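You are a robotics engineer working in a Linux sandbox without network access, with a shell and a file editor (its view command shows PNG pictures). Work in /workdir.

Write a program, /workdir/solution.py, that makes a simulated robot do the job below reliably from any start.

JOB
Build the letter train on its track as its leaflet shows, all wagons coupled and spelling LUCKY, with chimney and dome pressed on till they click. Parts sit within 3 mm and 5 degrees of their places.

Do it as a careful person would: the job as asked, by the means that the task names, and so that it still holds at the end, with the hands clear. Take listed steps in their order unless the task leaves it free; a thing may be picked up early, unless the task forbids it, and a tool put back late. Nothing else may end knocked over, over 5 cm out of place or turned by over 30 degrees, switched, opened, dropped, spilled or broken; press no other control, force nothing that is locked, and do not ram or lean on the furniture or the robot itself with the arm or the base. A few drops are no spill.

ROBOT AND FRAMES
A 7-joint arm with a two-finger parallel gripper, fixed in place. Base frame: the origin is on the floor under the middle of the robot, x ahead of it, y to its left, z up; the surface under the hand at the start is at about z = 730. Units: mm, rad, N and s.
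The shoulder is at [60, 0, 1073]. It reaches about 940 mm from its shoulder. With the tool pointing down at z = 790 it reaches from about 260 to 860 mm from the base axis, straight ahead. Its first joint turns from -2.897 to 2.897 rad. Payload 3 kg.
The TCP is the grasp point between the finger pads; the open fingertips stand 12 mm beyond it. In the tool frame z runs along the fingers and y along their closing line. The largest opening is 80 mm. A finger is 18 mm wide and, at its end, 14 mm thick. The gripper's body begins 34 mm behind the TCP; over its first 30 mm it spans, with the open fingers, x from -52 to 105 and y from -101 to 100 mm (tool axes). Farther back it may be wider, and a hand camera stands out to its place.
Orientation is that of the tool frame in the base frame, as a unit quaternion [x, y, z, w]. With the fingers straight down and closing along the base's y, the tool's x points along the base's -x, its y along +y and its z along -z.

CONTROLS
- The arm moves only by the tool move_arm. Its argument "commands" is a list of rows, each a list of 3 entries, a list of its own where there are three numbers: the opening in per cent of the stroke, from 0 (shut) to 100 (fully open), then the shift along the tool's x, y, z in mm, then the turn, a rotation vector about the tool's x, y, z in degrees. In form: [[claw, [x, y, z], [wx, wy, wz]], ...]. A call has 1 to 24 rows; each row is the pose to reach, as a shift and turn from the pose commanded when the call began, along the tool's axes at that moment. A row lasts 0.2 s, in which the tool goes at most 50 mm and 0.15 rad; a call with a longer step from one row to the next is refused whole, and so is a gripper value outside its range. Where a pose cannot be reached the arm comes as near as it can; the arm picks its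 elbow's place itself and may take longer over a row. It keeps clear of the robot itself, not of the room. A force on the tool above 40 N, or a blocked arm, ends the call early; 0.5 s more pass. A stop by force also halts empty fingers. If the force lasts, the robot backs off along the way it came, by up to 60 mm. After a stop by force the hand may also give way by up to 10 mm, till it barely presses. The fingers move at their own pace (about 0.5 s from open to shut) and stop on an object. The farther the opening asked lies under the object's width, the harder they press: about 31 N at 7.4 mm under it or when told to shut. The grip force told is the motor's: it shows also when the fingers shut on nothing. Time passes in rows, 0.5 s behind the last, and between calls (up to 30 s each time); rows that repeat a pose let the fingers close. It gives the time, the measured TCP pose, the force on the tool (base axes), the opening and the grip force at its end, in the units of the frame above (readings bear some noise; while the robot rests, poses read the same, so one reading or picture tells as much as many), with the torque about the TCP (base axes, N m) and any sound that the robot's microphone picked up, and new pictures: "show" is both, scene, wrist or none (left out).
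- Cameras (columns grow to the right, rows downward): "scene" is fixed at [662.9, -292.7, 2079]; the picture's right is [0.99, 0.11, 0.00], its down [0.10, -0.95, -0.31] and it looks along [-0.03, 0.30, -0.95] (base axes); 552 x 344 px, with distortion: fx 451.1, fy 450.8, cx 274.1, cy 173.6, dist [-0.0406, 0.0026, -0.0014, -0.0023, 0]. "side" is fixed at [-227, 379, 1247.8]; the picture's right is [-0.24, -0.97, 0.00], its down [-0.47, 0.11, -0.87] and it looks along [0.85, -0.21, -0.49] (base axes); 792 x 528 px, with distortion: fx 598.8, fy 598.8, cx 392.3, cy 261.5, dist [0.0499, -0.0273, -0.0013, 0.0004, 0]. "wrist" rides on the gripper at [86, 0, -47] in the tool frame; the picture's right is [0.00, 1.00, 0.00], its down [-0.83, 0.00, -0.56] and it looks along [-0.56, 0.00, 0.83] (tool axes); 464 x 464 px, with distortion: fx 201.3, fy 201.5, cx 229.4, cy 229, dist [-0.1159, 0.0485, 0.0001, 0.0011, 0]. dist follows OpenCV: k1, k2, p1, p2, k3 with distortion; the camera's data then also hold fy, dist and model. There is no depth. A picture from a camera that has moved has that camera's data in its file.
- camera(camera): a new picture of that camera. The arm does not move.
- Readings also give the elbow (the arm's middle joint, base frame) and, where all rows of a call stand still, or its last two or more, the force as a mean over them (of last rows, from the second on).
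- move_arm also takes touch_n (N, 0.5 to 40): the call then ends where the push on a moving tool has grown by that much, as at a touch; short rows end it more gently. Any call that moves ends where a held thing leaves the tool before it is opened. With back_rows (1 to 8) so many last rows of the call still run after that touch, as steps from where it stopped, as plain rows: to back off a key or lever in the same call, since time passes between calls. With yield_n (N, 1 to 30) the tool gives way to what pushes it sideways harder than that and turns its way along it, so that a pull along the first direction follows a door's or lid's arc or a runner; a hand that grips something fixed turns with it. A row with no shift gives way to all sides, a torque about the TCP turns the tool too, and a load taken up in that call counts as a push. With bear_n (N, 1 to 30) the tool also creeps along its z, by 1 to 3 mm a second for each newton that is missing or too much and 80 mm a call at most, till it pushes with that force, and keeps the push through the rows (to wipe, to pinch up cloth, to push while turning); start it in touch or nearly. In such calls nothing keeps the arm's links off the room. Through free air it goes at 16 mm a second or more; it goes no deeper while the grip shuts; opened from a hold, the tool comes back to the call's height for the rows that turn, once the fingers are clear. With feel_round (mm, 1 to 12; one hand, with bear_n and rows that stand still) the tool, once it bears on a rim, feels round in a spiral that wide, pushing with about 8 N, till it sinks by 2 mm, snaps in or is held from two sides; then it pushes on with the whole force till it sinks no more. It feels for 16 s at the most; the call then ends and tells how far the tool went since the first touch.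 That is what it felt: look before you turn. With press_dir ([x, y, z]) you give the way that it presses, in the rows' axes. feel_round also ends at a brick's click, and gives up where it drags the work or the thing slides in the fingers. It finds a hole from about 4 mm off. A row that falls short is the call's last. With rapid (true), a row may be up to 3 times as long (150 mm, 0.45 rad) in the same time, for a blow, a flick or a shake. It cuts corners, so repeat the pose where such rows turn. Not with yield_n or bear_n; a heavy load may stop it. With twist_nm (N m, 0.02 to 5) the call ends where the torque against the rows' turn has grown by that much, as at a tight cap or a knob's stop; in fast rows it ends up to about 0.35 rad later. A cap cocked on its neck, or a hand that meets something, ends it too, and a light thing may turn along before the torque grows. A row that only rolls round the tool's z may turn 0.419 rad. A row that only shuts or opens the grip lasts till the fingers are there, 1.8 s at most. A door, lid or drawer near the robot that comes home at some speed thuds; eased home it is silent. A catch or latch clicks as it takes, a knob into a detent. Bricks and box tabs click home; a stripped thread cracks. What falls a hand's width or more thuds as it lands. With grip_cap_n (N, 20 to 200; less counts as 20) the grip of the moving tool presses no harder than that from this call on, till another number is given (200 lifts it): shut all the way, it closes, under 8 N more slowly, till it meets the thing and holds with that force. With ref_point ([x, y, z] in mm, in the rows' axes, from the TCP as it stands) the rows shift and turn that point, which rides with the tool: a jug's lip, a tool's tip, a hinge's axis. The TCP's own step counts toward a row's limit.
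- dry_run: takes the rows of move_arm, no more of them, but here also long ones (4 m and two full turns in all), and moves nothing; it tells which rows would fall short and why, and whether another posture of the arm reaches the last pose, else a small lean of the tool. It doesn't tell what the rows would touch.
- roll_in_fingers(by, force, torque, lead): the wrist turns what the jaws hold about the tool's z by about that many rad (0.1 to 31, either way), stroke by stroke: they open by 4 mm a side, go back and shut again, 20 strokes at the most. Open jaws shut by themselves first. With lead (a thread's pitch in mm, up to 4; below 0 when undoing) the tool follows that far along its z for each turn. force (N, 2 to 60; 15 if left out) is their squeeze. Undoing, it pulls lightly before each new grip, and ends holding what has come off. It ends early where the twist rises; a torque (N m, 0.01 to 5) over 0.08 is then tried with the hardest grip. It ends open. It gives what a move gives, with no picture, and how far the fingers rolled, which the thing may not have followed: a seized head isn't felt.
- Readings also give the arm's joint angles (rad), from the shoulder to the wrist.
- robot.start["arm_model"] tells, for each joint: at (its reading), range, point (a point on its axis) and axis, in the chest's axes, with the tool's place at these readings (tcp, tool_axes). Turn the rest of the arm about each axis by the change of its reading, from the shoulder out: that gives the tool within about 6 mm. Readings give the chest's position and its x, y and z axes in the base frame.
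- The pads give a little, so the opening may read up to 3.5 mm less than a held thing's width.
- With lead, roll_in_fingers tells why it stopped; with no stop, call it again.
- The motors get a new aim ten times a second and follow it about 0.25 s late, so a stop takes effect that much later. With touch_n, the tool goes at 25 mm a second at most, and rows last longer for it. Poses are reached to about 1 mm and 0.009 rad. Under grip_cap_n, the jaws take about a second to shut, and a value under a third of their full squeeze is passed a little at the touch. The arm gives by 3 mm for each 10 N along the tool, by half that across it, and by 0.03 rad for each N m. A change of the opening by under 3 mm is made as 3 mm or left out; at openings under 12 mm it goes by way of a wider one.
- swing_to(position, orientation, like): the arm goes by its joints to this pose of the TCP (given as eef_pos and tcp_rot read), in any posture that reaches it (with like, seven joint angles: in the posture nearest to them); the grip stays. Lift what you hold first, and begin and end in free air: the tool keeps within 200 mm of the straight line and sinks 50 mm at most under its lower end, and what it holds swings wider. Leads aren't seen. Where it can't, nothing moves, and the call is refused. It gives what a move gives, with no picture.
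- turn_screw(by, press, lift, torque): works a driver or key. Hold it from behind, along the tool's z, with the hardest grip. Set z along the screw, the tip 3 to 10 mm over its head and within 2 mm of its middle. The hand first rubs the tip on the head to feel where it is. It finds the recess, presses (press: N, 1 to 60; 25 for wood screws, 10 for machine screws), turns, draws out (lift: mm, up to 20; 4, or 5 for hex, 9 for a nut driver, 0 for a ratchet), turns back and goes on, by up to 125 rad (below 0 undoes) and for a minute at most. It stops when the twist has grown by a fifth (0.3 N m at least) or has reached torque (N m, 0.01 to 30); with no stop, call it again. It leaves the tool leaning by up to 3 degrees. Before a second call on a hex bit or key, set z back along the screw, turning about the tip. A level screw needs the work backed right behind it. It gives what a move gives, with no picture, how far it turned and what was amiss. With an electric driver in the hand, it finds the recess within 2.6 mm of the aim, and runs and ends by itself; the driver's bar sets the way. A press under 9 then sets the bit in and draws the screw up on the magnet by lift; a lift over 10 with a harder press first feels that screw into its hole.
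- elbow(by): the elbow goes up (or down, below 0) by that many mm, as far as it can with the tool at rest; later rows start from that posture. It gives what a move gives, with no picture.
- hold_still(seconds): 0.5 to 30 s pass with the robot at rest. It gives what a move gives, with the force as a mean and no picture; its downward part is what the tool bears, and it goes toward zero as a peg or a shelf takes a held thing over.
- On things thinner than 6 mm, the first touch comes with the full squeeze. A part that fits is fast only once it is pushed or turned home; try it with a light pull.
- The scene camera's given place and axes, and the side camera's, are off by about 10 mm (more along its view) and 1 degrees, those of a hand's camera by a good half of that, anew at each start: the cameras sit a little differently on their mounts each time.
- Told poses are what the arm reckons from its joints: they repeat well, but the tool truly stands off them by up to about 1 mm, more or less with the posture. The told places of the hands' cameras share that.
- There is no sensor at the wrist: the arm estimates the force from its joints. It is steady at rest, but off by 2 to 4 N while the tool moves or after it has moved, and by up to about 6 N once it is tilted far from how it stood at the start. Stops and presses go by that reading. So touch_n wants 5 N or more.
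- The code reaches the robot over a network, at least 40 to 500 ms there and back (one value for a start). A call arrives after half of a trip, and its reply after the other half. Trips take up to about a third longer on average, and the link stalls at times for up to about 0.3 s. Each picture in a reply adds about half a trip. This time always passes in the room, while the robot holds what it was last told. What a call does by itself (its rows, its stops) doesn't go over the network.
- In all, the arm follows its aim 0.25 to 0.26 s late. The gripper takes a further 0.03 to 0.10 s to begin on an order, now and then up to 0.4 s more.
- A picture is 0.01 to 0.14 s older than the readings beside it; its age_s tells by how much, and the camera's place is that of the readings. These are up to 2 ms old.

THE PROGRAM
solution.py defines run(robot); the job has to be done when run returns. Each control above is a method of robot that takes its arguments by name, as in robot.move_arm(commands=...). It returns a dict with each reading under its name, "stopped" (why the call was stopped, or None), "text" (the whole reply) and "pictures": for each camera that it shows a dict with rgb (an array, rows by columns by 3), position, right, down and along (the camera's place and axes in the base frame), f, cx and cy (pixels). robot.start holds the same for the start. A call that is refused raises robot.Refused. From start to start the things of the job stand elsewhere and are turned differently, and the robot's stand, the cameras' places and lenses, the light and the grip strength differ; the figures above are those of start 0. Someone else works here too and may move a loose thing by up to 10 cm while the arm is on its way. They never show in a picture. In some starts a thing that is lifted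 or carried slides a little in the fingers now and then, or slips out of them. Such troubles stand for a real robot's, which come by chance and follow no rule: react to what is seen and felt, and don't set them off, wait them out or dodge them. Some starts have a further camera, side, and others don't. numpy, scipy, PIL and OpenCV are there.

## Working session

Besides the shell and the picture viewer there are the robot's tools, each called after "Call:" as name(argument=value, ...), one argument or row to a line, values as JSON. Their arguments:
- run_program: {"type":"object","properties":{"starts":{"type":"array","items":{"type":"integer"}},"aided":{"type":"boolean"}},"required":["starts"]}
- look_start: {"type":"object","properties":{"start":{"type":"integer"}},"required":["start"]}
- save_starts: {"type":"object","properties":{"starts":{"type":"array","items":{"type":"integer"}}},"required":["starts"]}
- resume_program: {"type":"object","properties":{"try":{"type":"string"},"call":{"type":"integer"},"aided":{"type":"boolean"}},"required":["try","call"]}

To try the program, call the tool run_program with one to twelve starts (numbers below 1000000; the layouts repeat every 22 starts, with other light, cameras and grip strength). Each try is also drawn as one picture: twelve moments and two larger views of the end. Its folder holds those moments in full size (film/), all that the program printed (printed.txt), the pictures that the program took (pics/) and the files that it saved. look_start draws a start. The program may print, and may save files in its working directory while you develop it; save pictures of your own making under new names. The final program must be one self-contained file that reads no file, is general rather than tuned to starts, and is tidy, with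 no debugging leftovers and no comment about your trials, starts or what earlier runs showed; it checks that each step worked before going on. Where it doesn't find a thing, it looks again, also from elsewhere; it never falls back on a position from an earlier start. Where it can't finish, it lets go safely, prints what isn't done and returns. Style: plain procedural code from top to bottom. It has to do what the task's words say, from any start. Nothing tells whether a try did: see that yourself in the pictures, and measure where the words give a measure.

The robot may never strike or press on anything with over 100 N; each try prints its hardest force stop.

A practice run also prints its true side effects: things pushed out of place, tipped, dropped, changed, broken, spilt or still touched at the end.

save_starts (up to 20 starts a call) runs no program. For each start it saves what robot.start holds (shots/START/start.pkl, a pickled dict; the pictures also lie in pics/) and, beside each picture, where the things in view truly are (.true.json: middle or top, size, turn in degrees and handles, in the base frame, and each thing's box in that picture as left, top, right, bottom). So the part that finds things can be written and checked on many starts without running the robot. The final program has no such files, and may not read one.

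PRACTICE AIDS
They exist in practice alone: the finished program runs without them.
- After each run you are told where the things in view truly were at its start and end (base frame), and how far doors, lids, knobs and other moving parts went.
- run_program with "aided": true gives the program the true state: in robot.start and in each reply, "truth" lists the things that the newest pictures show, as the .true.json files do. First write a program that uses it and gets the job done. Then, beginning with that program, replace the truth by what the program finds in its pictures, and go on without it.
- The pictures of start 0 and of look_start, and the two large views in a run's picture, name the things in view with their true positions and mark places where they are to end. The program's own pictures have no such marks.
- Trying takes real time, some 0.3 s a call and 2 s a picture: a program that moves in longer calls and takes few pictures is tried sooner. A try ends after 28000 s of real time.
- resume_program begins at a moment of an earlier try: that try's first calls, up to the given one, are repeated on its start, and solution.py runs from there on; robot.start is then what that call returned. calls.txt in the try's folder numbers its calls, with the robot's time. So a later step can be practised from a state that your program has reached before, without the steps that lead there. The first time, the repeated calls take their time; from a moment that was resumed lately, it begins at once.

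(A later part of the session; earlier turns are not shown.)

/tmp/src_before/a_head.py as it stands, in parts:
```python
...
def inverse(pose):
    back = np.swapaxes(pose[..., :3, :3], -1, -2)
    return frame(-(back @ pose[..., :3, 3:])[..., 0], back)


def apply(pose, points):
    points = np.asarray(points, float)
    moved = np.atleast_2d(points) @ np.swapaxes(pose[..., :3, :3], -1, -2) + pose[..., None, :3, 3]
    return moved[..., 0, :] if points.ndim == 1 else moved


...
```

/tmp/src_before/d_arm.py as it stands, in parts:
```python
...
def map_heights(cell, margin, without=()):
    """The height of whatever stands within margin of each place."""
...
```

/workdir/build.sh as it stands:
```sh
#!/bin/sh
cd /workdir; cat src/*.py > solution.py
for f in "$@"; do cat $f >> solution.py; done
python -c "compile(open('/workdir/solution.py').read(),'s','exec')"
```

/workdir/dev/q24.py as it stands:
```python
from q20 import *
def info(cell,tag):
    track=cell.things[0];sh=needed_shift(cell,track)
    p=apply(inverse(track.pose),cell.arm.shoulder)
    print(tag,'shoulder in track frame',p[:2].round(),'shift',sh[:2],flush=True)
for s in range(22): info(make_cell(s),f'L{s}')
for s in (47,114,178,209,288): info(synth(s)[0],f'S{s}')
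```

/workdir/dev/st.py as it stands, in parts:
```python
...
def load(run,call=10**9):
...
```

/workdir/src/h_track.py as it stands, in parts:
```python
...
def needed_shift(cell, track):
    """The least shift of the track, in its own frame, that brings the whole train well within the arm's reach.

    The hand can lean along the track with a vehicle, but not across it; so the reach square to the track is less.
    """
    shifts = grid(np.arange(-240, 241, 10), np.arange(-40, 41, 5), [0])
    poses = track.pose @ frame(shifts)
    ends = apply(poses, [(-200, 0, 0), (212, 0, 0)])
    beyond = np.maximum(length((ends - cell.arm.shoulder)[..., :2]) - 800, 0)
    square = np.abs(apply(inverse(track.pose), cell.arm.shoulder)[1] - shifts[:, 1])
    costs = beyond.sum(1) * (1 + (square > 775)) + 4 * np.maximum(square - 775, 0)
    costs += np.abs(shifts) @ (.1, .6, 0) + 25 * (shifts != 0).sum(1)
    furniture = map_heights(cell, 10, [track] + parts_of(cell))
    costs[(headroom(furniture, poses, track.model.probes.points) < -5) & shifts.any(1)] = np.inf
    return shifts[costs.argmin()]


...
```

```bash
cd /workdir; python - <<'EOF'
p='/workdir/src/h_track.py';s=open(p).read()
old=s[s.index('    square = np.abs(apply'):s.index('    furniture = map_heights(cell, 10')]
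new='''    square = np.abs(apply(inverse(track.pose), cell.arm.shoulder)[1] - shifts[:, 1]) - 775
    costs = beyond.sum(1) * (1 + (np.median(square) > 0)) + 4 * np.maximum(square, 0)
    costs += np.abs(shifts) @ (.1, .6, 0) + 25 * (shifts != 0).sum(1)
'''
s=s.replace(old,new)
old2=s[s.index('    square = np.abs(apply'):s.index('    costs += np.abs(shifts) @')]
new2='''    square = apply(inverse(track.pose), cell.arm.shoulder)[1]
    costs = beyond.sum(1) * (2 if abs(square) > 775 else 1) + 4 * np.maximum(np.abs(square - shifts[:, 1]) - 775, 0)
'''
s=s.replace(old2,new2)
open(p,'w').write(s)
EOF
./build.sh; cd dev; (timeout 550 python q24.py > /tmp/q24.txt;  for s in 47 114; do python q20.py $s $((s+1)); done) &  cd /workdir/dev; for s in 178 209 288; do python q20.py $s $((s+1)); done; wait; grep -v "shift \[0. 0.\]" /tmp/q24.txt
```

```text
178 12 16 45 s shift[-60. -25.] aside Y:x12/17(9)
47 2 16 43 s shift[  0. -40.] clear U:y30/63(10)
114 3 16 22 s shift[-150.  -20.]
209 12 16 51 s shift[-90. -25.] aside Y:x12/17(9)
288 4 16 37 s shift[  0. -10.] clear U:y30/63(10) wagon:blocked{}x4/29(64)>[1.0]blocked{}y0/0(62)>[1.0]blocked{}y0/0(62)>[1.0]y0/0(62)>[1.0]y0/0(62)>[1.0]y0/0(62)>[1.0]
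L3 shoulder in track frame [-280. -675.] shift [-70.   0.]
L5 shoulder in track frame [-195. -736.] shift [-100.    0.]
L8 shoulder in track frame [414. 715.] shift [240.   0.]
L11 shoulder in track frame [-202. -766.] shift [-180.    0.]
L13 shoulder in track frame [-254. -729.] shift [-140.    0.]
L16 shoulder in track frame [ -31. -807.] shift [  0. -40.]
L17 shoulder in track frame [250. 742.] shift [160.   0.]
S47 shoulder in track frame [ -35. -798.] shift [  0. -40.]
S114 shoulder in track frame [-144. -790.] shift [-150.  -20.]
S178 shoulder in track frame [ -59. -801.] shift [-60. -25.]
S209 shoulder in track frame [ -89. -799.] shift [-90. -25.]
S288 shoulder in track frame [-102. -784.] shift [  0. -10.]
```

```bash
cd /workdir; ./build.sh; awk 'length>120' solution.py | wc -l; grep -n "open(\|pickle\|truth\|log(" solution.py | head; cp solution.py dev/sol_034_clean.py; md5sum solution.py
```

```text
0
369:    logs = np.log(image + 4)
392:    light = np.log(view.image[..., 1] + 4) - np.select([labels == BOARD, labels == WOOD], [.23, .34], 0)
463fd094b8b5122cc5eee5ebe4f7f46d  solution.py
```

Call:
run_program(
  starts=[418,420,423,425,426,429,431,434,435,436,438,439],
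)

```text
start 418: the program ran to its end; ended at 1465 s after 650 calls; force stops 0; side effects: none; picture: runs/034_start418/film.png
truly, at the start (base frame, mm): display track middle [670.0, 273.0, 753.0], turned -45.0 degrees; engine chassis middle [236.0, 323.0, 755.0], turned 170.0 degrees; engine boiler middle [357.0, 422.0, 765.0], turned -45.0 degrees; engine cab middle [429.0, 350.0, 768.0], turned -45.0 degrees; cab roof middle [492.0, 286.0, 749.0], turned -45.0 degrees; train wagon middle [535.0, 65.0, 761.0], turned 20.0 degrees; red letter middle [720.0, 27.0, 768.0], turned -42.0 degrees; train wagon middle [603.0, 10.0, 761.0], turned 48.0 degrees; orange letter middle [943.0, -62.0, 761.0], turned 32.0 degrees; train wagon middle [658.0, -40.0, 761.0], turned 48.0 degrees; yellow letter middle [895.0, -2.0, 761.0], turned 4.0 degrees; train wagon middle [714.0, -91.0, 761.0], turned 48.0 degrees; green letter middle [616.0, 122.0, 768.0], turned -42.0 degrees; train wagon middle [767.0, -171.0, 761.0], turned 31.0 degrees; purple letter middle [668.0, 75.0, 768.0], turned -42.0 degrees; engine chimney middle [272.0, 415.0, 756.0], turned 165.0 degrees
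truly, at the end (base frame, mm): display track middle [670.0, 273.0, 753.0], turned -45.0 degrees; engine chassis middle [546.0, 395.0, 762.0], turned -45.0 degrees; engine boiler middle [526.0, 415.0, 794.0], turned -45.0 degrees; engine cab middle [563.0, 378.0, 797.0], turned -45.0 degrees; cab roof middle [563.0, 378.0, 830.0], turned -45.0 degrees; train wagon middle [821.0, 125.0, 762.0], turned -45.0 degrees; red letter middle [610.0, 333.0, 797.0], turned -44.0 degrees; train wagon middle [768.0, 178.0, 762.0], turned -45.0 degrees; orange letter middle [664.0, 281.0, 797.0], turned 136.0 degrees; train wagon middle [662.0, 282.0, 762.0], turned -44.0 degrees; yellow letter middle [716.0, 229.0, 797.0], turned -45.0 degrees; train wagon middle [609.0, 333.0, 762.0], turned -44.0 degrees; green letter middle [769.0, 177.0, 797.0], turned -45.0 degrees; train wagon middle [715.0, 230.0, 762.0], turned -45.0 degrees; purple letter middle [822.0, 124.0, 797.0], turned 135.0 degrees; engine chimney middle [514.0, 427.0, 829.0], turned 133.0 degrees
The train is built.

start 420: the program ran to its end; ended at 1562 s after 722 calls; force stops 0; side effects: none; picture: runs/034_start420/film.png
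truly, at the start (base frame, mm): display track middle [651.0, 381.0, 753.0], turned -47.0 degrees; engine chassis middle [296.0, 432.0, 761.0], turned -65.0 degrees; engine boiler middle [280.0, 569.0, 765.0], turned -48.0 degrees; engine cab middle [349.0, 494.0, 768.0], turned -48.0 degrees; cab roof middle [510.0, 331.0, 740.0], turned -46.0 degrees; train wagon middle [491.0, 134.0, 761.0], turned 77.0 degrees; red letter middle [696.0, 113.0, 768.0], turned -45.0 degrees; train wagon middle [579.0, 101.0, 761.0], turned 45.0 degrees; orange letter middle [864.0, 84.0, 761.0], turned 35.0 degrees; train wagon middle [632.0, 48.0, 761.0], turned 45.0 degrees; yellow letter middle [843.0, -92.0, 738.0], turned 4.0 degrees; train wagon middle [713.0, -51.0, 761.0], turned -136.0 degrees; green letter middle [597.0, 211.0, 768.0], turned -45.0 degrees; train wagon middle [761.0, -106.0, 752.0], turned -149.0 degrees; purple letter middle [647.0, 162.0, 768.0], turned -45.0 degrees; engine chimney middle [319.0, 275.0, 739.0], turned -180.0 degrees
truly, at the end (base frame, mm): display track middle [653.0, 383.0, 753.0], turned -48.0 degrees; engine chassis middle [536.0, 511.0, 762.0], turned -48.0 degrees; engine boiler middle [517.0, 532.0, 794.0], turned -48.0 degrees; engine cab middle [552.0, 493.0, 797.0], turned -48.0 degrees; cab roof middle [552.0, 494.0, 830.0], turned -48.0 degrees; train wagon middle [745.0, 282.0, 762.0], turned -47.0 degrees; red letter middle [596.0, 444.0, 797.0], turned -48.0 degrees; train wagon middle [695.0, 336.0, 762.0], turned -48.0 degrees; orange letter middle [646.0, 390.0, 797.0], turned 133.0 degrees; train wagon middle [645.0, 391.0, 762.0], turned -47.0 degrees; yellow letter middle [696.0, 335.0, 797.0], turned -48.0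 degrees; train wagon middle [595.0, 445.0, 762.0], turned -48.0 degrees; green letter middle [746.0, 281.0, 797.0], turned -47.0 degrees; train wagon middle [795.0, 227.0, 762.0], turned -48.0 degrees; purple letter middle [796.0, 226.0, 797.0], turned 132.0 degrees; engine chimney middle [506.0, 544.0, 829.0], turned -107.0 degrees
The train is built.

start 423: the program ran to its end; ended at 1862 s after 837 calls; force stops 0; side effects: none; picture: runs/034_start423/film.png
truly, at the start (base frame, mm): display track middle [262.0, 735.0, 753.0], turned -1.0 degrees; engine chassis middle [-85.0, 471.0, 761.0], turned -135.0 degrees; engine boiler middle [-76.0, 574.0, 765.0], turned 6.0 degrees; engine cab middle [25.0, 585.0, 768.0], turned 6.0 degrees; cab roof middle [115.0, 595.0, 749.0], turned 6.0 degrees; train wagon middle [319.0, 484.0, 761.0], turned -70.0 degrees; red letter middle [485.0, 595.0, 768.0], turned 0.0 degrees; train wagon middle [410.0, 504.0, 761.0], turned 90.0 degrees; orange letter middle [609.0, 682.0, 761.0], turned -153.0 degrees; train wagon middle [485.0, 504.0, 761.0], turned 90.0 degrees; yellow letter middle [555.0, 595.0, 768.0], turned 0.0 degrees; train wagon middle [564.0, 462.0, 761.0], turned -125.0 degrees; green letter middle [345.0, 595.0, 768.0], turned 0.0 degrees; train wagon middle [667.0, 518.0, 761.0], turned -129.0 degrees; purple letter middle [415.0, 595.0, 768.0], turned 0.0 degrees; engine chimney middle [136.0, 437.0, 744.0], turned -40.0 degrees
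truly, at the end (base frame, mm): display track middle [259.0, 732.0, 753.0], turned -1.0 degrees; engine chassis middle [84.0, 735.0, 762.0], turned -1.0 degrees; engine boiler middle [56.0, 735.0, 794.0], turned -1.0 degrees; engine cab middle [108.0, 735.0, 797.0], turned -1.0 degrees; cab roof middle [108.0, 735.0, 830.0], turned -1.0 degrees; train wagon middle [174.0, 733.0, 762.0], turned -1.0 degrees; red letter middle [175.0, 734.0, 797.0], turned -1.0 degrees; train wagon middle [395.0, 730.0, 762.0], turned 0.0 degrees; orange letter middle [248.0, 733.0, 797.0], turned -1.0 degrees; train wagon middle [322.0, 731.0, 762.0], turned -2.0 degrees; yellow letter middle [324.0, 730.0, 797.0], turned -2.0 degrees; train wagon middle [247.0, 733.0, 762.0], turned -1.0 degrees; green letter middle [397.0, 730.0, 797.0], turned 0.0 degrees; train wagon middle [469.0, 730.0, 762.0], turned 0.0 degrees; purple letter middle [470.0, 730.0, 797.0], turned 180.0 degrees; engine chimney middle [39.0, 736.0, 829.0], turned 0.0 degrees
The train is built.

start 425: the program ran to its end; ended at 1403 s after 727 calls; force stops 0; side effects: none; picture: runs/034_start425/film.png
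truly, at the start (base frame, mm): display track middle [225.0, 720.0, 753.0], turned 0.0 degrees; engine chassis middle [-54.0, 451.0, 761.0], turned -108.0 degrees; engine boiler middle [-88.0, 580.0, 765.0], turned 1.0 degrees; engine cab middle [13.0, 582.0, 768.0], turned 1.0 degrees; cab roof middle [208.0, 561.0, 740.0], turned -89.0 degrees; train wagon middle [285.0, 504.0, 761.0], turned 90.0 degrees; red letter middle [435.0, 595.0, 768.0], turned 0.0 degrees; train wagon middle [370.0, 442.0, 752.0], turned 102.0 degrees; orange letter middle [548.0, 430.0, 761.0], turned -153.0 degrees; train wagon middle [460.0, 540.0, 761.0], turned 167.0 degrees; yellow letter middle [552.0, 687.0, 761.0], turned 44.0 degrees; train wagon middle [669.0, 582.0, 744.0], turned -92.0 degrees; green letter middle [295.0, 595.0, 768.0], turned 0.0 degrees; train wagon middle [646.0, 443.0, 747.0], turned 157.0 degrees; purple letter middle [365.0, 595.0, 768.0], turned 0.0 degrees; engine chimney middle [127.0, 644.0, 746.0], turned 98.0 degrees
truly, at the end (base frame, mm): display track middle [225.0, 720.0, 753.0], turned 0.0 degrees; engine chassis middle [51.0, 720.0, 762.0], turned 0.0 degrees; engine boiler middle [23.0, 720.0, 794.0], turned -1.0 degrees; engine cab middle [76.0, 720.0, 797.0], turned 0.0 degrees; cab roof middle [76.0, 720.0, 830.0], turned 0.0 degrees; train wagon middle [214.0, 720.0, 762.0], turned -1.0 degrees; red letter middle [142.0, 721.0, 797.0], turned 0.0 degrees; train wagon middle [362.0, 720.0, 762.0], turned 0.0 degrees; orange letter middle [215.0, 720.0, 797.0], turned 179.0 degrees; train wagon middle [140.0, 720.0, 762.0], turned 0.0 degrees; yellow letter middle [289.0, 720.0, 797.0], turned 0.0 degrees; train wagon middle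 [435.0, 720.0, 762.0], turned 0.0 degrees; green letter middle [364.0, 720.0, 797.0], turned 0.0 degrees; train wagon middle [287.0, 719.0, 762.0], turned 0.0 degrees; purple letter middle [436.0, 720.0, 797.0], turned -180.0 degrees; engine chimney middle [7.0, 720.0, 829.0], turned -172.0 degrees
The train is built.

start 426: the program ran to its end; ended at 1799 s after 888 calls; force stops 0; side effects: none; picture: runs/034_start426/film.png
truly, at the start (base frame, mm): display track middle [427.0, 741.0, 753.0], turned -176.0 degrees; engine chassis middle [-28.0, 474.0, 761.0], turned -96.0 degrees; engine boiler middle [-71.0, 588.0, 765.0], turned -4.0 degrees; engine cab middle [30.0, 580.0, 768.0], turned -4.0 degrees; cab roof middle [120.0, 574.0, 749.0], turned -4.0 degrees; train wagon middle [272.0, 469.0, 752.0], turned -88.0 degrees; red letter middle [464.0, 563.0, 768.0], turned 1.0 degrees; train wagon middle [391.0, 471.0, 761.0], turned 91.0 degrees; orange letter middle [696.0, 439.0, 761.0], turned -151.0 degrees; train wagon middle [472.0, 495.0, 761.0], turned 79.0 degrees; yellow letter middle [534.0, 564.0, 768.0], turned 1.0 degrees; train wagon middle [566.0, 465.0, 761.0], turned 25.0 degrees; green letter middle [371.0, 639.0, 761.0], turned 12.0 degrees; train wagon middle [701.0, 522.0, 744.0], turned 132.0 degrees; purple letter middle [394.0, 562.0, 768.0], turned 1.0 degrees; engine chimney middle [136.0, 458.0, 756.0], turned 120.0 degrees
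truly, at the end (base frame, mm): display track middle [427.0, 741.0, 753.0], turned -176.0 degrees; engine chassis middle [599.0, 752.0, 762.0], turned -176.0 degrees; engine boiler middle [627.0, 754.0, 794.0], turned -176.0 degrees; engine cab middle [575.0, 750.0, 797.0], turned 4.0 degrees; cab roof middle [575.0, 751.0, 830.0], turned 4.0 degrees; train wagon middle [289.0, 732.0, 762.0], turned -175.0 degrees; red letter middle [510.0, 747.0, 797.0], turned -177.0 degrees; train wagon middle [437.0, 743.0, 762.0], turned -176.0 degrees; orange letter middle [435.0, 743.0, 797.0], turned 4.0 degrees; train wagon middle [511.0, 747.0, 762.0], turned -177.0 degrees; yellow letter middle [361.0, 738.0, 797.0], turned -176.0 degrees; train wagon middle [363.0, 738.0, 762.0], turned -176.0 degrees; green letter middle [287.0, 732.0, 797.0], turned -175.0 degrees; train wagon middle [216.0, 726.0, 762.0], turned -176.0 degrees; purple letter middle [214.0, 726.0, 797.0], turned 4.0 degrees; engine chimney middle [644.0, 756.0, 829.0], turned -28.0 degrees
The train is built.

start 429: the program ran to its end; ended at 1796 s after 889 calls; force stops 0; side effects: none; picture: runs/034_start429/film.png
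truly, at the start (base frame, mm): display track middle [726.0, 428.0, 753.0], turned -42.0 degrees; engine chassis middle [432.0, 444.0, 761.0], turned 125.0 degrees; engine boiler middle [425.0, 562.0, 765.0], turned -45.0 degrees; engine cab middle [497.0, 490.0, 768.0], turned -45.0 degrees; cab roof middle [579.0, 318.0, 742.0], turned 78.0 degrees; train wagon middle [630.0, 243.0, 761.0], turned 72.0 degrees; red letter middle [799.0, 184.0, 768.0], turned -45.0 degrees; train wagon middle [657.0, 147.0, 761.0], turned -143.0 degrees; orange letter middle [857.0, -73.0, 761.0], turned -130.0 degrees; train wagon middle [734.0, 119.0, 761.0], turned 45.0 degrees; yellow letter middle [849.0, 135.0, 768.0], turned -45.0 degrees; train wagon middle [948.0, 121.0, 751.0], turned -117.0 degrees; green letter middle [700.0, 283.0, 768.0], turned -45.0 degrees; train wagon middle [757.0, 18.0, 753.0], turned 148.0 degrees; purple letter middle [749.0, 233.0, 768.0], turned -45.0 degrees; engine chimney middle [357.0, 389.0, 739.0], turned -129.0 degrees
truly, at the end (base frame, mm): display track middle [721.0, 425.0, 753.0], turned -44.0 degrees; engine chassis middle [596.0, 545.0, 762.0], turned -44.0 degrees; engine boiler middle [576.0, 565.0, 794.0], turned -44.0 degrees; engine cab middle [613.0, 528.0, 797.0], turned 136.0 degrees; cab roof middle [613.0, 529.0, 830.0], turned -44.0 degrees; train wagon middle [713.0, 433.0, 762.0], turned -44.0 degrees; red letter middle [660.0, 484.0, 797.0], turned -43.0 degrees; train wagon middle [659.0, 484.0, 762.0], turned -43.0 degrees; orange letter middle [714.0, 432.0, 797.0], turned -44.0 degrees; train wagon middle [766.0, 382.0, 762.0], turned -44.0 degrees; yellow letter middle [767.0, 381.0, 797.0], turned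 -44.0 degrees; train wagon middle [875.0, 279.0, 762.0], turned -44.0 degrees; green letter middle [821.0, 330.0, 797.0], turned -43.0 degrees; train wagon middle [820.0, 330.0, 762.0], turned -43.0 degrees; purple letter middle [876.0, 278.0, 797.0], turned 136.0 degrees; engine chimney middle [564.0, 576.0, 829.0], turned -24.0 degrees
The train is built.

start 431: the program ran to its end; ended at 1760 s after 877 calls; force stops 0; side effects: none; picture: runs/034_start431/film.png
truly, at the start (base frame, mm): display track middle [744.0, 358.0, 753.0], turned -43.0 degrees; engine chassis middle [383.0, 369.0, 761.0], turned 43.0 degrees; engine boiler middle [425.0, 485.0, 765.0], turned -42.0 degrees; engine cab middle [501.0, 417.0, 768.0], turned -42.0 degrees; cab roof middle [568.0, 358.0, 749.0], turned -42.0 degrees; train wagon middle [584.0, 159.0, 761.0], turned -9.0 degrees; red letter middle [799.0, 113.0, 768.0], turned -45.0 degrees; train wagon middle [681.0, 102.0, 761.0], turned 45.0 degrees; orange letter middle [898.0, 14.0, 768.0], turned -45.0 degrees; train wagon middle [734.0, 49.0, 761.0], turned 45.0 degrees; yellow letter middle [949.0, 93.0, 761.0], turned -77.0 degrees; train wagon middle [798.0, -93.0, 752.0], turned 136.0 degrees; green letter middle [700.0, 212.0, 768.0], turned -45.0 degrees; train wagon middle [932.0, -73.0, 744.0], turned 26.0 degrees; purple letter middle [762.0, 254.0, 749.0], turned -43.0 degrees; engine chimney middle [456.0, 543.0, 744.0], turned 89.0 degrees
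truly, at the end (base frame, mm): display track middle [744.0, 358.0, 753.0], turned -43.0 degrees; engine chassis middle [616.0, 478.0, 762.0], turned -43.0 degrees; engine boiler middle [596.0, 497.0, 794.0], turned -43.0 degrees; engine cab middle [634.0, 461.0, 797.0], turned -43.0 degrees; cab roof middle [633.0, 461.0, 830.0], turned -43.0 degrees; train wagon middle [682.0, 416.0, 762.0], turned -42.0 degrees; red letter middle [683.0, 415.0, 797.0], turned -42.0 degrees; train wagon middle [789.0, 315.0, 762.0], turned -43.0 degrees; orange letter middle [736.0, 365.0, 797.0], turned -44.0 degrees; train wagon middle [735.0, 366.0, 762.0], turned -44.0 degrees; yellow letter middle [790.0, 315.0, 797.0], turned -43.0 degrees; train wagon middle [843.0, 265.0, 762.0], turned -43.0 degrees; green letter middle [844.0, 264.0, 797.0], turned -43.0 degrees; train wagon middle [898.0, 215.0, 762.0], turned -43.0 degrees; purple letter middle [898.0, 214.0, 797.0], turned -43.0 degrees; engine chimney middle [584.0, 508.0, 829.0], turned 124.0 degrees
The train is built.

start 434: the program ran to its end; ended at 1719 s after 760 calls; force stops 0; side effects: none; picture: runs/034_start434/film.png
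truly, at the start (base frame, mm): display track middle [628.0, 575.0, 753.0], turned -42.0 degrees; engine chassis middle [272.0, 494.0, 752.0], turned -38.0 degrees; engine boiler middle [359.0, 623.0, 765.0], turned -45.0 degrees; engine cab middle [431.0, 552.0, 768.0], turned -45.0 degrees; cab roof middle [539.0, 430.0, 744.0], turned 148.0 degrees; train wagon middle [534.0, 299.0, 761.0], turned -157.0 degrees; red letter middle [802.0, 326.0, 738.0], turned -39.0 degrees; train wagon middle [611.0, 243.0, 761.0], turned 45.0 degrees; orange letter middle [867.0, 89.0, 761.0], turned -89.0 degrees; train wagon middle [664.0, 190.0, 761.0], turned 45.0 degrees; yellow letter middle [895.0, 202.0, 761.0], turned -56.0 degrees; train wagon middle [717.0, 137.0, 761.0], turned 45.0 degrees; green letter middle [629.0, 354.0, 768.0], turned -45.0 degrees; train wagon middle [742.0, 19.0, 752.0], turned -99.0 degrees; purple letter middle [679.0, 304.0, 768.0], turned -45.0 degrees; engine chimney middle [435.0, 429.0, 756.0], turned 81.0 degrees
truly, at the end (base frame, mm): display track middle [602.0, 546.0, 753.0], turned -42.0 degrees; engine chassis middle [474.0, 663.0, 762.0], turned -42.0 degrees; engine boiler middle [454.0, 681.0, 794.0], turned -42.0 degrees; engine cab middle [492.0, 646.0, 797.0], turned -43.0 degrees; cab roof middle [492.0, 647.0, 830.0], turned -43.0 degrees; train wagon middle [540.0, 603.0, 762.0], turned -42.0 degrees; red letter middle [541.0, 602.0, 797.0], turned -42.0 degrees; train wagon middle [704.0, 452.0, 762.0], turned -43.0 degrees; orange letter middle [595.0, 553.0, 797.0], turned -43.0 degrees; train wagon middle [649.0, 503.0, 762.0], turned -43.0 degrees; yellow letter middle [650.0, 503.0, 797.0], turned -43.0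 degrees; train wagon middle [594.0, 554.0, 762.0], turned -43.0 degrees; green letter middle [705.0, 451.0, 797.0], turned -43.0 degrees; train wagon middle [759.0, 403.0, 762.0], turned -42.0 degrees; purple letter middle [760.0, 402.0, 797.0], turned 138.0 degrees; engine chimney middle [441.0, 693.0, 829.0], turned -162.0 degrees
The train is built.

start 435: the program ran to its end; ended at 2012 s after 948 calls; force stops 0; side effects: none; picture: runs/034_start435/film.png
truly, at the start (base frame, mm): display track middle [312.0, 742.0, 753.0], turned 180.0 degrees; engine chassis middle [-5.0, 492.0, 761.0], turned 61.0 degrees; engine boiler middle [-93.0, 604.0, 765.0], turned 0.0 degrees; engine cab middle [8.0, 604.0, 768.0], turned 0.0 degrees; cab roof middle [98.0, 603.0, 749.0], turned 0.0 degrees; train wagon middle [250.0, 478.0, 761.0], turned -133.0 degrees; red letter middle [435.0, 595.0, 768.0], turned 0.0 degrees; train wagon middle [360.0, 504.0, 761.0], turned 90.0 degrees; orange letter middle [662.0, 472.0, 761.0], turned -76.0 degrees; train wagon middle [435.0, 504.0, 761.0], turned 90.0 degrees; yellow letter middle [665.0, 641.0, 761.0], turned -42.0 degrees; train wagon middle [510.0, 504.0, 761.0], turned 90.0 degrees; green letter middle [295.0, 595.0, 768.0], turned 0.0 degrees; train wagon middle [577.0, 537.0, 761.0], turned 80.0 degrees; purple letter middle [365.0, 595.0, 768.0], turned 0.0 degrees; engine chimney middle [124.0, 486.0, 756.0], turned -143.0 degrees
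truly, at the end (base frame, mm): display track middle [308.0, 745.0, 753.0], turned -180.0 degrees; engine chassis middle [481.0, 745.0, 762.0], turned -179.0 degrees; engine boiler middle [509.0, 745.0, 794.0], turned -179.0 degrees; engine cab middle [456.0, 744.0, 797.0], turned 1.0 degrees; cab roof middle [456.0, 744.0, 830.0], turned 1.0 degrees; train wagon middle [392.0, 744.0, 762.0], turned -180.0 degrees; red letter middle [391.0, 744.0, 797.0], turned -180.0 degrees; train wagon middle [96.0, 744.0, 762.0], turned 180.0 degrees; orange letter middle [318.0, 744.0, 797.0], turned 0.0 degrees; train wagon middle [171.0, 744.0, 762.0], turned -180.0 degrees; yellow letter middle [244.0, 745.0, 797.0], turned -180.0 degrees; train wagon middle [246.0, 745.0, 762.0], turned -180.0 degrees; green letter middle [170.0, 744.0, 797.0], turned -180.0 degrees; train wagon middle [319.0, 744.0, 762.0], turned -180.0 degrees; purple letter middle [95.0, 744.0, 797.0], turned 0.0 degrees; engine chimney middle [525.0, 745.0, 829.0], turned -69.0 degrees
The train is built.

start 436: the program ran to its end; ended at 1719 s after 734 calls; force stops 0; side effects: none; picture: runs/034_start436/film.png
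truly, at the start (base frame, mm): display track middle [651.0, 443.0, 753.0], turned -46.0 degrees; engine chassis middle [301.0, 429.0, 761.0], turned 66.0 degrees; engine boiler middle [302.0, 670.0, 746.0], turned -158.0 degrees; engine cab middle [431.0, 481.0, 768.0], turned -45.0 degrees; cab roof middle [580.0, 373.0, 740.0], turned 32.0 degrees; train wagon middle [555.0, 252.0, 761.0], turned -90.0 degrees; red letter middle [804.0, 209.0, 753.0], turned -37.0 degrees; train wagon middle [595.0, 161.0, 761.0], turned -141.0 degrees; orange letter middle [940.0, 100.0, 761.0], turned -50.0 degrees; train wagon middle [664.0, 119.0, 761.0], turned 45.0 degrees; yellow letter middle [879.0, 140.0, 761.0], turned -88.0 degrees; train wagon middle [717.0, 66.0, 761.0], turned 45.0 degrees; green letter middle [629.0, 283.0, 768.0], turned -45.0 degrees; train wagon middle [811.0, -17.0, 753.0], turned -84.0 degrees; purple letter middle [679.0, 233.0, 768.0], turned -45.0 degrees; engine chimney middle [314.0, 549.0, 756.0], turned 130.0 degrees
truly, at the end (base frame, mm): display track middle [651.0, 443.0, 753.0], turned -46.0 degrees; engine chassis middle [531.0, 568.0, 762.0], turned -45.0 degrees; engine boiler middle [511.0, 588.0, 794.0], turned -45.0 degrees; engine cab middle [548.0, 551.0, 797.0], turned -45.0 degrees; cab roof middle [548.0, 551.0, 830.0], turned 135.0 degrees; train wagon middle [746.0, 345.0, 762.0], turned -46.0 degrees; red letter middle [593.0, 504.0, 797.0], turned -47.0 degrees; train wagon middle [592.0, 505.0, 762.0], turned -46.0 degrees; orange letter middle [645.0, 451.0, 797.0], turned -46.0 degrees; train wagon middle [695.0, 398.0, 762.0], turned -47.0 degrees; yellow letter middle [696.0, 397.0, 797.0], turned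 -47.0 degrees; train wagon middle [643.0, 452.0, 762.0], turned -46.0 degrees; green letter middle [747.0, 344.0, 797.0], turned -46.0 degrees; train wagon middle [798.0, 292.0, 762.0], turned -46.0 degrees; purple letter middle [799.0, 291.0, 797.0], turned -46.0 degrees; engine chimney middle [499.0, 600.0, 829.0], turned 129.0 degrees
The train is built.

start 438: the program ran to its end; ended at 1774 s after 791 calls; force stops 0; side effects: none; picture: runs/034_start438/film.png
truly, at the start (base frame, mm): display track middle [624.0, 337.0, 753.0], turned -46.0 degrees; engine chassis middle [127.0, 405.0, 752.0], turned 140.0 degrees; engine boiler middle [268.0, 482.0, 765.0], turned -42.0 degrees; engine cab middle [344.0, 414.0, 768.0], turned -42.0 degrees; cab roof middle [457.0, 247.0, 740.0], turned 54.0 degrees; train wagon middle [436.0, 116.0, 752.0], turned 155.0 degrees; red letter middle [658.0, 113.0, 768.0], turned -45.0 degrees; train wagon middle [540.0, 102.0, 761.0], turned 45.0 degrees; orange letter middle [711.0, -116.0, 761.0], turned 44.0 degrees; train wagon middle [596.0, 20.0, 761.0], turned -105.0 degrees; yellow letter middle [707.0, 64.0, 768.0], turned -45.0 degrees; train wagon middle [830.0, 58.0, 744.0], turned -92.0 degrees; green letter middle [559.0, 212.0, 768.0], turned -45.0 degrees; train wagon middle [680.0, -53.0, 761.0], turned -161.0 degrees; purple letter middle [650.0, 223.0, 750.0], turned 135.0 degrees; engine chimney middle [293.0, 379.0, 756.0], turned 25.0 degrees
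truly, at the end (base frame, mm): display track middle [624.0, 337.0, 753.0], turned -46.0 degrees; engine chassis middle [504.0, 462.0, 762.0], turned -46.0 degrees; engine boiler middle [485.0, 482.0, 794.0], turned -46.0 degrees; engine cab middle [521.0, 444.0, 797.0], turned -46.0 degrees; cab roof middle [521.0, 444.0, 830.0], turned 134.0 degrees; train wagon middle [719.0, 238.0, 762.0], turned -46.0 degrees; red letter middle [567.0, 397.0, 797.0], turned -46.0 degrees; train wagon middle [617.0, 345.0, 762.0], turned -47.0 degrees; orange letter middle [618.0, 344.0, 797.0], turned 133.0 degrees; train wagon middle [566.0, 398.0, 762.0], turned -46.0 degrees; yellow letter middle [669.0, 291.0, 797.0], turned -46.0 degrees; train wagon middle [770.0, 184.0, 762.0], turned -47.0 degrees; green letter middle [720.0, 237.0, 797.0], turned -46.0 degrees; train wagon middle [668.0, 291.0, 762.0], turned -46.0 degrees; purple letter middle [771.0, 183.0, 797.0], turned 133.0 degrees; engine chimney middle [473.0, 494.0, 829.0], turned -148.0 degrees
The train is built.

start 439: the program ran to its end; ended at 1684 s after 823 calls; force stops 0; side effects: none; picture: runs/034_start439/film.png
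truly, at the start (base frame, mm): display track middle [589.0, 460.0, 753.0], turned -49.0 degrees; engine chassis middle [181.0, 480.0, 755.0], turned -95.0 degrees; engine boiler middle [326.0, 527.0, 765.0], turned -47.0 degrees; engine cab middle [396.0, 452.0, 768.0], turned -47.0 degrees; cab roof middle [481.0, 262.0, 740.0], turned 121.0 degrees; train wagon middle [517.0, 200.0, 761.0], turned 52.0 degrees; red letter middle [693.0, 149.0, 768.0], turned -45.0 degrees; train wagon middle [575.0, 137.0, 761.0], turned 45.0 degrees; orange letter middle [825.0, 144.0, 761.0], turned 4.0 degrees; train wagon middle [599.0, 34.0, 753.0], turned -32.0 degrees; yellow letter middle [742.0, 99.0, 768.0], turned -45.0 degrees; train wagon middle [718.0, -88.0, 753.0], turned -133.0 degrees; green letter middle [655.0, 291.0, 750.0], turned 125.0 degrees; train wagon middle [885.0, 71.0, 744.0], turned 135.0 degrees; purple letter middle [643.0, 198.0, 768.0], turned -45.0 degrees; engine chimney middle [282.0, 422.0, 756.0], turned -169.0 degrees
truly, at the end (base frame, mm): display track middle [589.0, 460.0, 753.0], turned -49.0 degrees; engine chassis middle [474.0, 591.0, 762.0], turned -49.0 degrees; engine boiler middle [456.0, 613.0, 794.0], turned -50.0 degrees; engine cab middle [490.0, 572.0, 797.0], turned -49.0 degrees; cab roof middle [490.0, 572.0, 830.0], turned -49.0 degrees; train wagon middle [581.0, 469.0, 762.0], turned -49.0 degrees; red letter middle [534.0, 523.0, 797.0], turned -48.0 degrees; train wagon middle [532.0, 524.0, 762.0], turned -48.0 degrees; orange letter middle [582.0, 468.0, 797.0], turned 131.0 degrees; train wagon middle [679.0, 357.0, 762.0], turned -49.0 degrees; yellow letter middle [632.0, 412.0, 797.0], turned -49.0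 degrees; train wagon middle [631.0, 413.0, 762.0], turned -49.0 degrees; green letter middle [681.0, 357.0, 797.0], turned -49.0 degrees; train wagon middle [728.0, 302.0, 762.0], turned -49.0 degrees; purple letter middle [729.0, 302.0, 797.0], turned -48.0 degrees; engine chimney middle [445.0, 625.0, 829.0], turned 180.0 degrees
The train is built.
```

```bash
cd /workdir; md5sum solution.py; ls runs/034_start418 runs/034_start418/film; ls runs/034_start418/pics | tail -4; head -3 runs/034_start418/calls.txt | cut -c1-250; grep -il "thud\|click" runs/034_start*/*.txt | head -30
```

```text
463fd094b8b5122cc5eee5ebe4f7f46d  solution.py
runs/034_start418:
calls.txt
film
film.png
pics
printed.txt
solution.py

runs/034_start418/film:
00_0s.png
01_39s.png
02_80s.png
03_155s.png
04_232s.png
05_326s.png
06_517s.png
07_716s.png
08_931s.png
09_1095s.png
10_1284s.png
11_1465s.png
704_wrist.json
704_wrist.png
706_wrist.json
706_wrist.png
1 7.5 s move_arm
2 10.1 s swing_to
3 11.6 s move_arm
```

View /workdir/runs/034_start426/film.png

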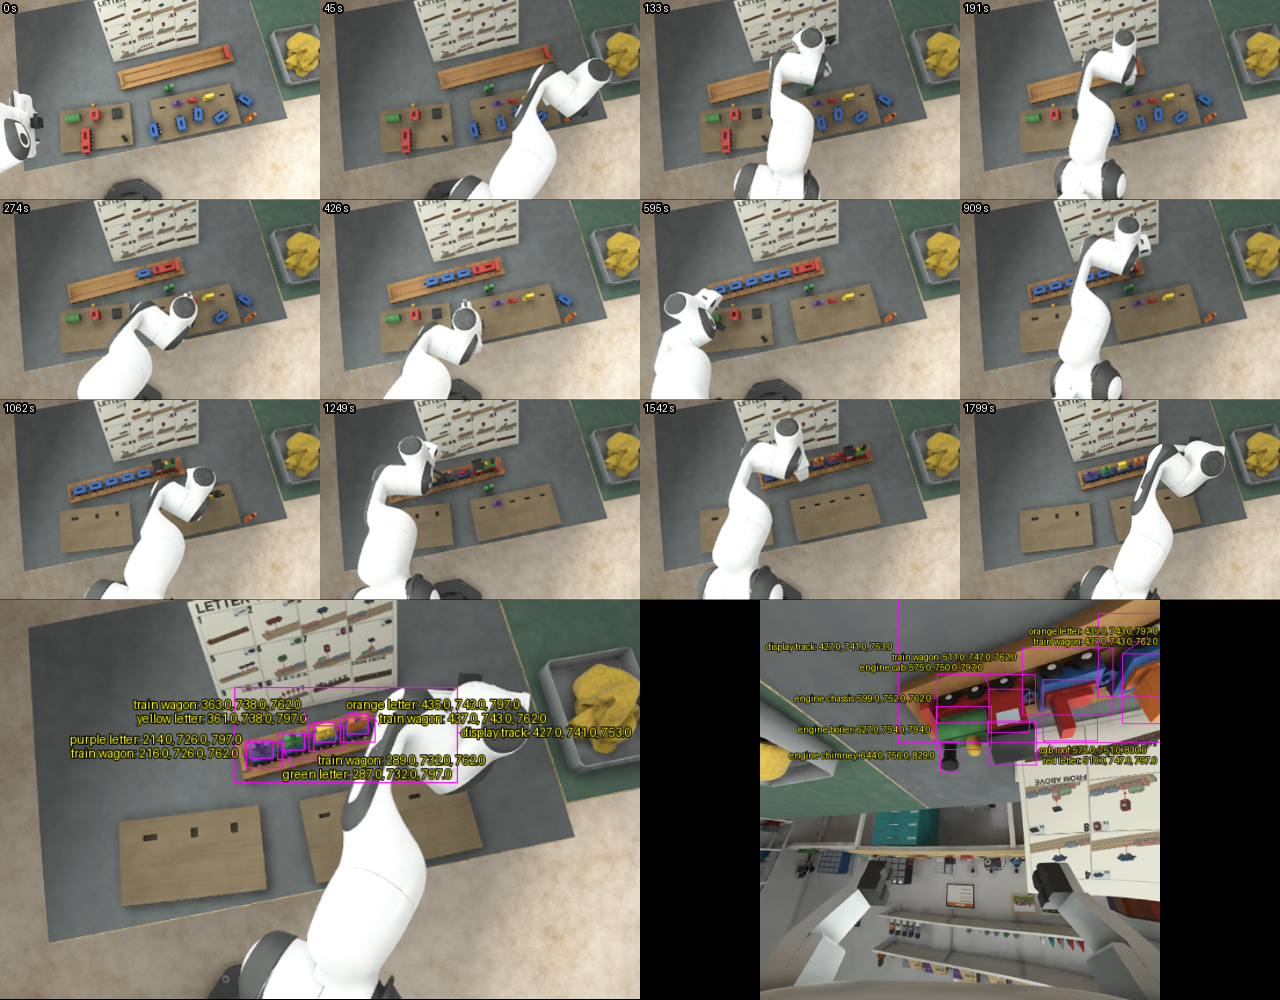

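```bash
cd /workdir; cat > dev/chk034.py <<'EOF'
import numpy as np,glob,json,cv2
# track0, track, chassis, boiler, cab, roof, chimney, wagons front to rear, L U C K Y (x, y, yaw)
E={
418:[(670,273,-45),(670,273,-45),(546,395,-45),(526,415,-45),(563,378,-45),(563,378,-45),(514,427,0),(609,333,-44),(662,282,-44),(715,230,-45),(768,178,-45),(821,125,-45),(610,333,-44),(664,281,136),(716,229,-45),(769,177,-45),(822,124,135)],
420:[(651,381,-47),(653,383,-48),(536,511,-48),(517,532,-48),(552,493,-48),(552,494,-48),(506,544,0),(595,445,-48),(645,391,-47),(695,336,-48),(745,282,-47),(795,227,-48),(596,444,-48),(646,390,133),(696,335,-48),(746,281,-47),(796,226,132)],
423:[(262,735,-1),(259,732,-1),(84,735,-1),(56,735,-1),(108,735,-1),(108,735,-1),(39,736,0),(174,733,-1),(247,733,-1),(322,731,-2),(395,730,0),(469,730,0),(175,734,-1),(248,733,-1),(324,730,-2),(397,730,0),(470,730,180)],
425:[(225,720,0),(225,720,0),(51,720,0),(23,720,-1),(76,720,0),(76,720,0),(7,720,0),(140,720,0),(214,720,-1),(287,719,0),(362,720,0),(435,720,0),(142,721,0),(215,720,179),(289,720,0),(364,720,0),(436,720,-180)],
426:[(427,741,-176),(427,741,-176),(599,752,-176),(627,754,-176),(575,750,4),(575,751,4),(644,756,0),(511,747,-177),(437,743,-176),(363,738,-176),(289,732,-175),(216,726,-176),(510,747,-177),(435,743,4),(361,738,-176),(287,732,-175),(214,726,4)],
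429:[(726,428,-42),(721,425,-44),(596,545,-44),(576,565,-44),(613,528,136),(613,529,-44),(564,576,0),(659,484,-43),(713,433,-44),(766,382,-44),(820,330,-43),(875,279,-44),(660,484,-43),(714,432,-44),(767,381,-44),(821,330,-43),(876,278,136)],
431:[(744,358,-43),(744,358,-43),(616,478,-43),(596,497,-43),(634,461,-43),(633,461,-43),(584,508,0),(682,416,-42),(735,366,-44),(789,315,-43),(843,265,-43),(898,215,-43),(683,415,-42),(736,365,-44),(790,315,-43),(844,264,-43),(898,214,-43)],
434:[(628,575,-42),(602,546,-42),(474,663,-42),(454,681,-42),(492,646,-43),(492,647,-43),(441,693,0),(540,603,-42),(594,554,-43),(649,503,-43),(704,452,-43),(759,403,-42),(541,602,-42),(595,553,-43),(650,503,-43),(705,451,-43),(760,402,138)],
435:[(312,742,180),(308,745,-180),(481,745,-179),(509,745,-179),(456,744,1),(456,744,1),(525,745,0),(392,744,-180),(319,744,-180),(246,745,-180),(171,744,-180),(96,744,180),(391,744,-180),(318,744,0),(244,745,-180),(170,744,-180),(95,744,0)],
436:[(651,443,-46),(651,443,-46),(531,568,-45),(511,588,-45),(548,551,-45),(548,551,135),(499,600,0),(592,505,-46),(643,452,-46),(695,398,-47),(746,345,-46),(798,292,-46),(593,504,-47),(645,451,-46),(696,397,-47),(747,344,-46),(799,291,-46)],
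438:[(624,337,-46),(624,337,-46),(504,462,-46),(485,482,-46),(521,444,-46),(521,444,134),(473,494,0),(566,398,-46),(617,345,-47),(668,291,-46),(719,238,-46),(770,184,-47),(567,397,-46),(618,344,133),(669,291,-46),(720,237,-46),(771,183,133)],
439:[(589,460,-49),(589,460,-49),(474,591,-49),(456,613,-50),(490,572,-49),(490,572,-49),(445,625,0),(532,524,-48),(581,469,-49),(631,413,-49),(679,357,-49),(728,302,-49),(534,523,-48),(582,468,131),(632,412,-49),(681,357,-49),(729,302,-48)]}
W=-83.7+74*np.arange(5)
NOM=np.r_[-180.7+6.9,-180.7-20-1.3,-180.7+31,-180.7+31,-180.7-38.2,W-1.2,W]
tiles=[]
for s,e in E.items():
    e=np.array(e,float);t=e[1];P=e[2:,:2]-t[:2]
    best=min(np.arange(-.5,.51,.05)+t[2],key=lambda a:np.sum((P@[-np.sin(np.radians(a)),np.cos(np.radians(a))])**2))
    a=np.radians(best);u=np.array([np.cos(a),np.sin(a)]);v=np.array([-u[1],u[0]])
    d=np.hypot(P@u-NOM,P@v);ang=np.abs((np.delete(e[2:,2],4)-t[2]+90)%180-90)
    print(s,'worst mm %.1f  worst deg %.0f  track moved %.0f mm'%(d.max(),ang.max(),np.hypot(*(e[0,:2]-t[:2]))))
    dome=np.r_[e[6,:2]+28.9*u,824.]
    for f in sorted(glob.glob(f'runs/034_start{s}/pics/*_wrist.json'),key=lambda f:-int(f.split('/')[-1].split('_')[0])):
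        c=json.load(open(f));r=dome-np.array(c['position']);z=r@c['along']
        if not 60<z<230: continue
        x,y=r@c['right']/z,r@c['down']/z
        if np.hypot(x,y)>.55 or abs(r[2])/np.linalg.norm(r)>.88: continue
        im=cv2.imread(f[:-5]+'.png');k=1-.116*(x*x+y*y);px,py=c['cx']+c['f']*x*k,c['cy']+c['f']*y*k
        up=np.array([c['right'][2],c['down'][2]])-c['along'][2]*np.array([x,y]);rot=np.degrees(np.arctan2(up[0],-up[1]))
        M=cv2.getRotationMatrix2D((px,py),rot,300/(110*c['f']/z));M[:,2]+=(150-px,130-py)
        tile=cv2.warpAffine(im,M,(300,260),flags=cv2.INTER_CUBIC);cv2.putText(tile,f"{s} #{f.split('/')[-1][:3]}",(4,18),0,.6,(255,255,255),2);tiles.append(tile);break
    else: tiles.append(np.zeros((260,300,3),np.uint8))
cv2.imwrite('/tmp/v.png',np.vstack([np.hstack(tiles[i:i+4]) for i in (0,4,8)]))
EOF
python dev/chk034.py; for s in runs/034_start*; do cmp $s/solution.py solution.py; done; grep -n "clicked" src/*.py
```

```text
418 worst mm 1.5  worst deg 1  track moved 0 mm
420 worst mm 1.0  worst deg 1  track moved 3 mm
423 worst mm 1.7  worst deg 1  track moved 4 mm
425 worst mm 1.5  worst deg 1  track moved 0 mm
426 worst mm 2.3  worst deg 1  track moved 0 mm
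429 worst mm 1.7  worst deg 1  track moved 6 mm
431 worst mm 1.8  worst deg 1  track moved 0 mm
434 worst mm 1.9  worst deg 1  track moved 39 mm
435 worst mm 2.0  worst deg 1  track moved 5 mm
436 worst mm 1.3  worst deg 1  track moved 0 mm
438 worst mm 1.2  worst deg 1  track moved 0 mm
439 worst mm 1.4  worst deg 1  track moved 0 mm
src/d_arm.py:127:    cell.clicked |= any(sound in reply["text"] for sound in ("snap", "click"))
src/g_work.py:281:        if cell.clicked or cell.reply["stopped"] and push[2] > 20 or push[2] > 34 or cell.tool[2, 3] < tool[2, 3] - 8:
src/g_work.py:284:    if not cell.clicked:
src/i_job.py:52:    cell.upset, cell.clicked = False, part.latched
src/i_job.py:68:        part.latched = part.model.round and cell.clicked and sits(part, 5.5, 180)
src/i_job.py:85:                cell.clicked, presses = False, 0
src/i_job.py:116:    What carries a part that has clicked on can't be taken apart, and is left as it is.
src/i_job.py:213:               held=None, in_hand=None, gripped=None, opening=80, shunned=[], upset=False, clicked=False,
```

View /tmp/v.png

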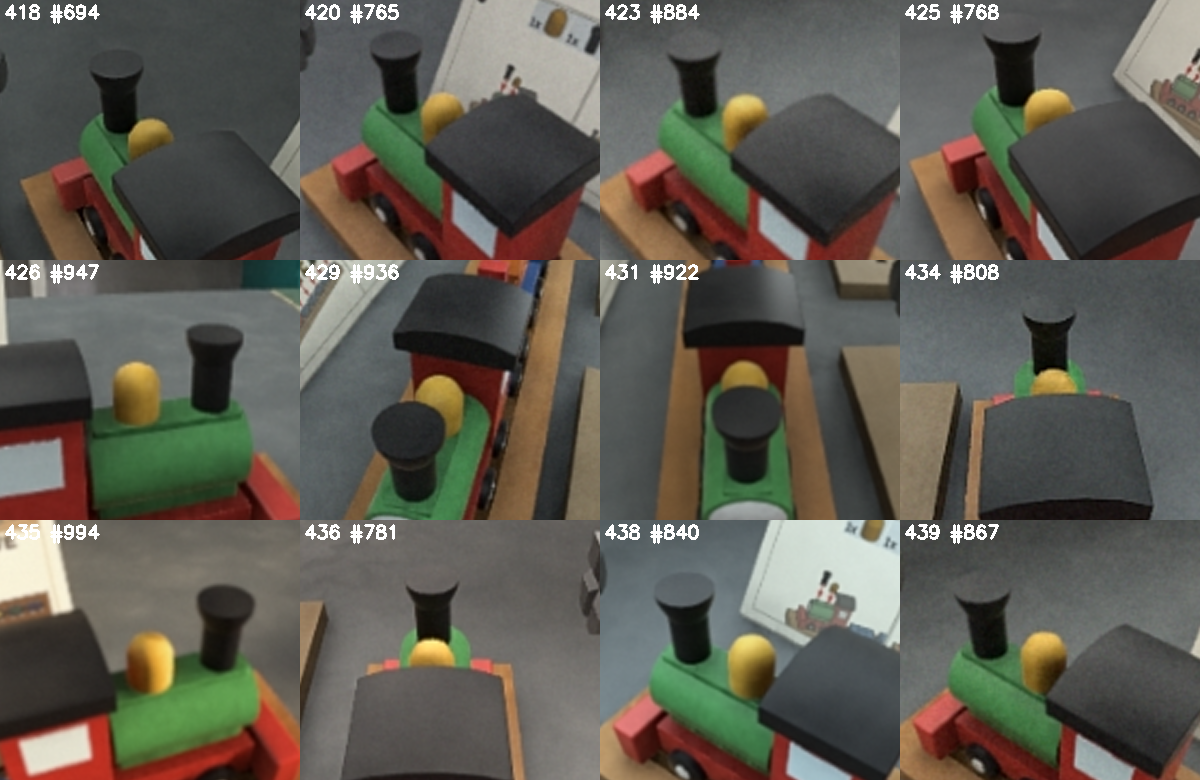

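```bash
cd /workdir; for s in runs/034_start*; do echo "$s: $(cut -d' ' -f4- $s/calls.txt | sort | uniq -c | sort -rn | head -5 | tr -s ' ' | tr '\n' ';')"; done; cat runs/034_start*/printed.txt | sort | uniq -c
```

```text
runs/034_start418:  453 move_arm; 193 camera; 4 swing_to;
runs/034_start420:  498 move_arm; 223 camera; 1 swing_to;
runs/034_start423:  575 move_arm; 260 camera; 2 swing_to;
runs/034_start425:  509 move_arm; 218 camera;
runs/034_start426:  619 move_arm; 269 camera;
runs/034_start429:  620 move_arm; 268 camera; 1 swing_to;
runs/034_start431:  612 move_arm; 259 camera; 6 swing_to;
runs/034_start434:  532 move_arm; 226 camera; 2 swing_to;
runs/034_start435:  634 move_arm; 312 camera; 2 swing_to;
runs/034_start436:  517 move_arm; 216 camera; 1 swing_to;
runs/034_start438:  561 move_arm; 228 camera; 2 swing_to;
runs/034_start439:  576 move_arm; 244 camera; 3 swing_to;
     12 The train is built.
```

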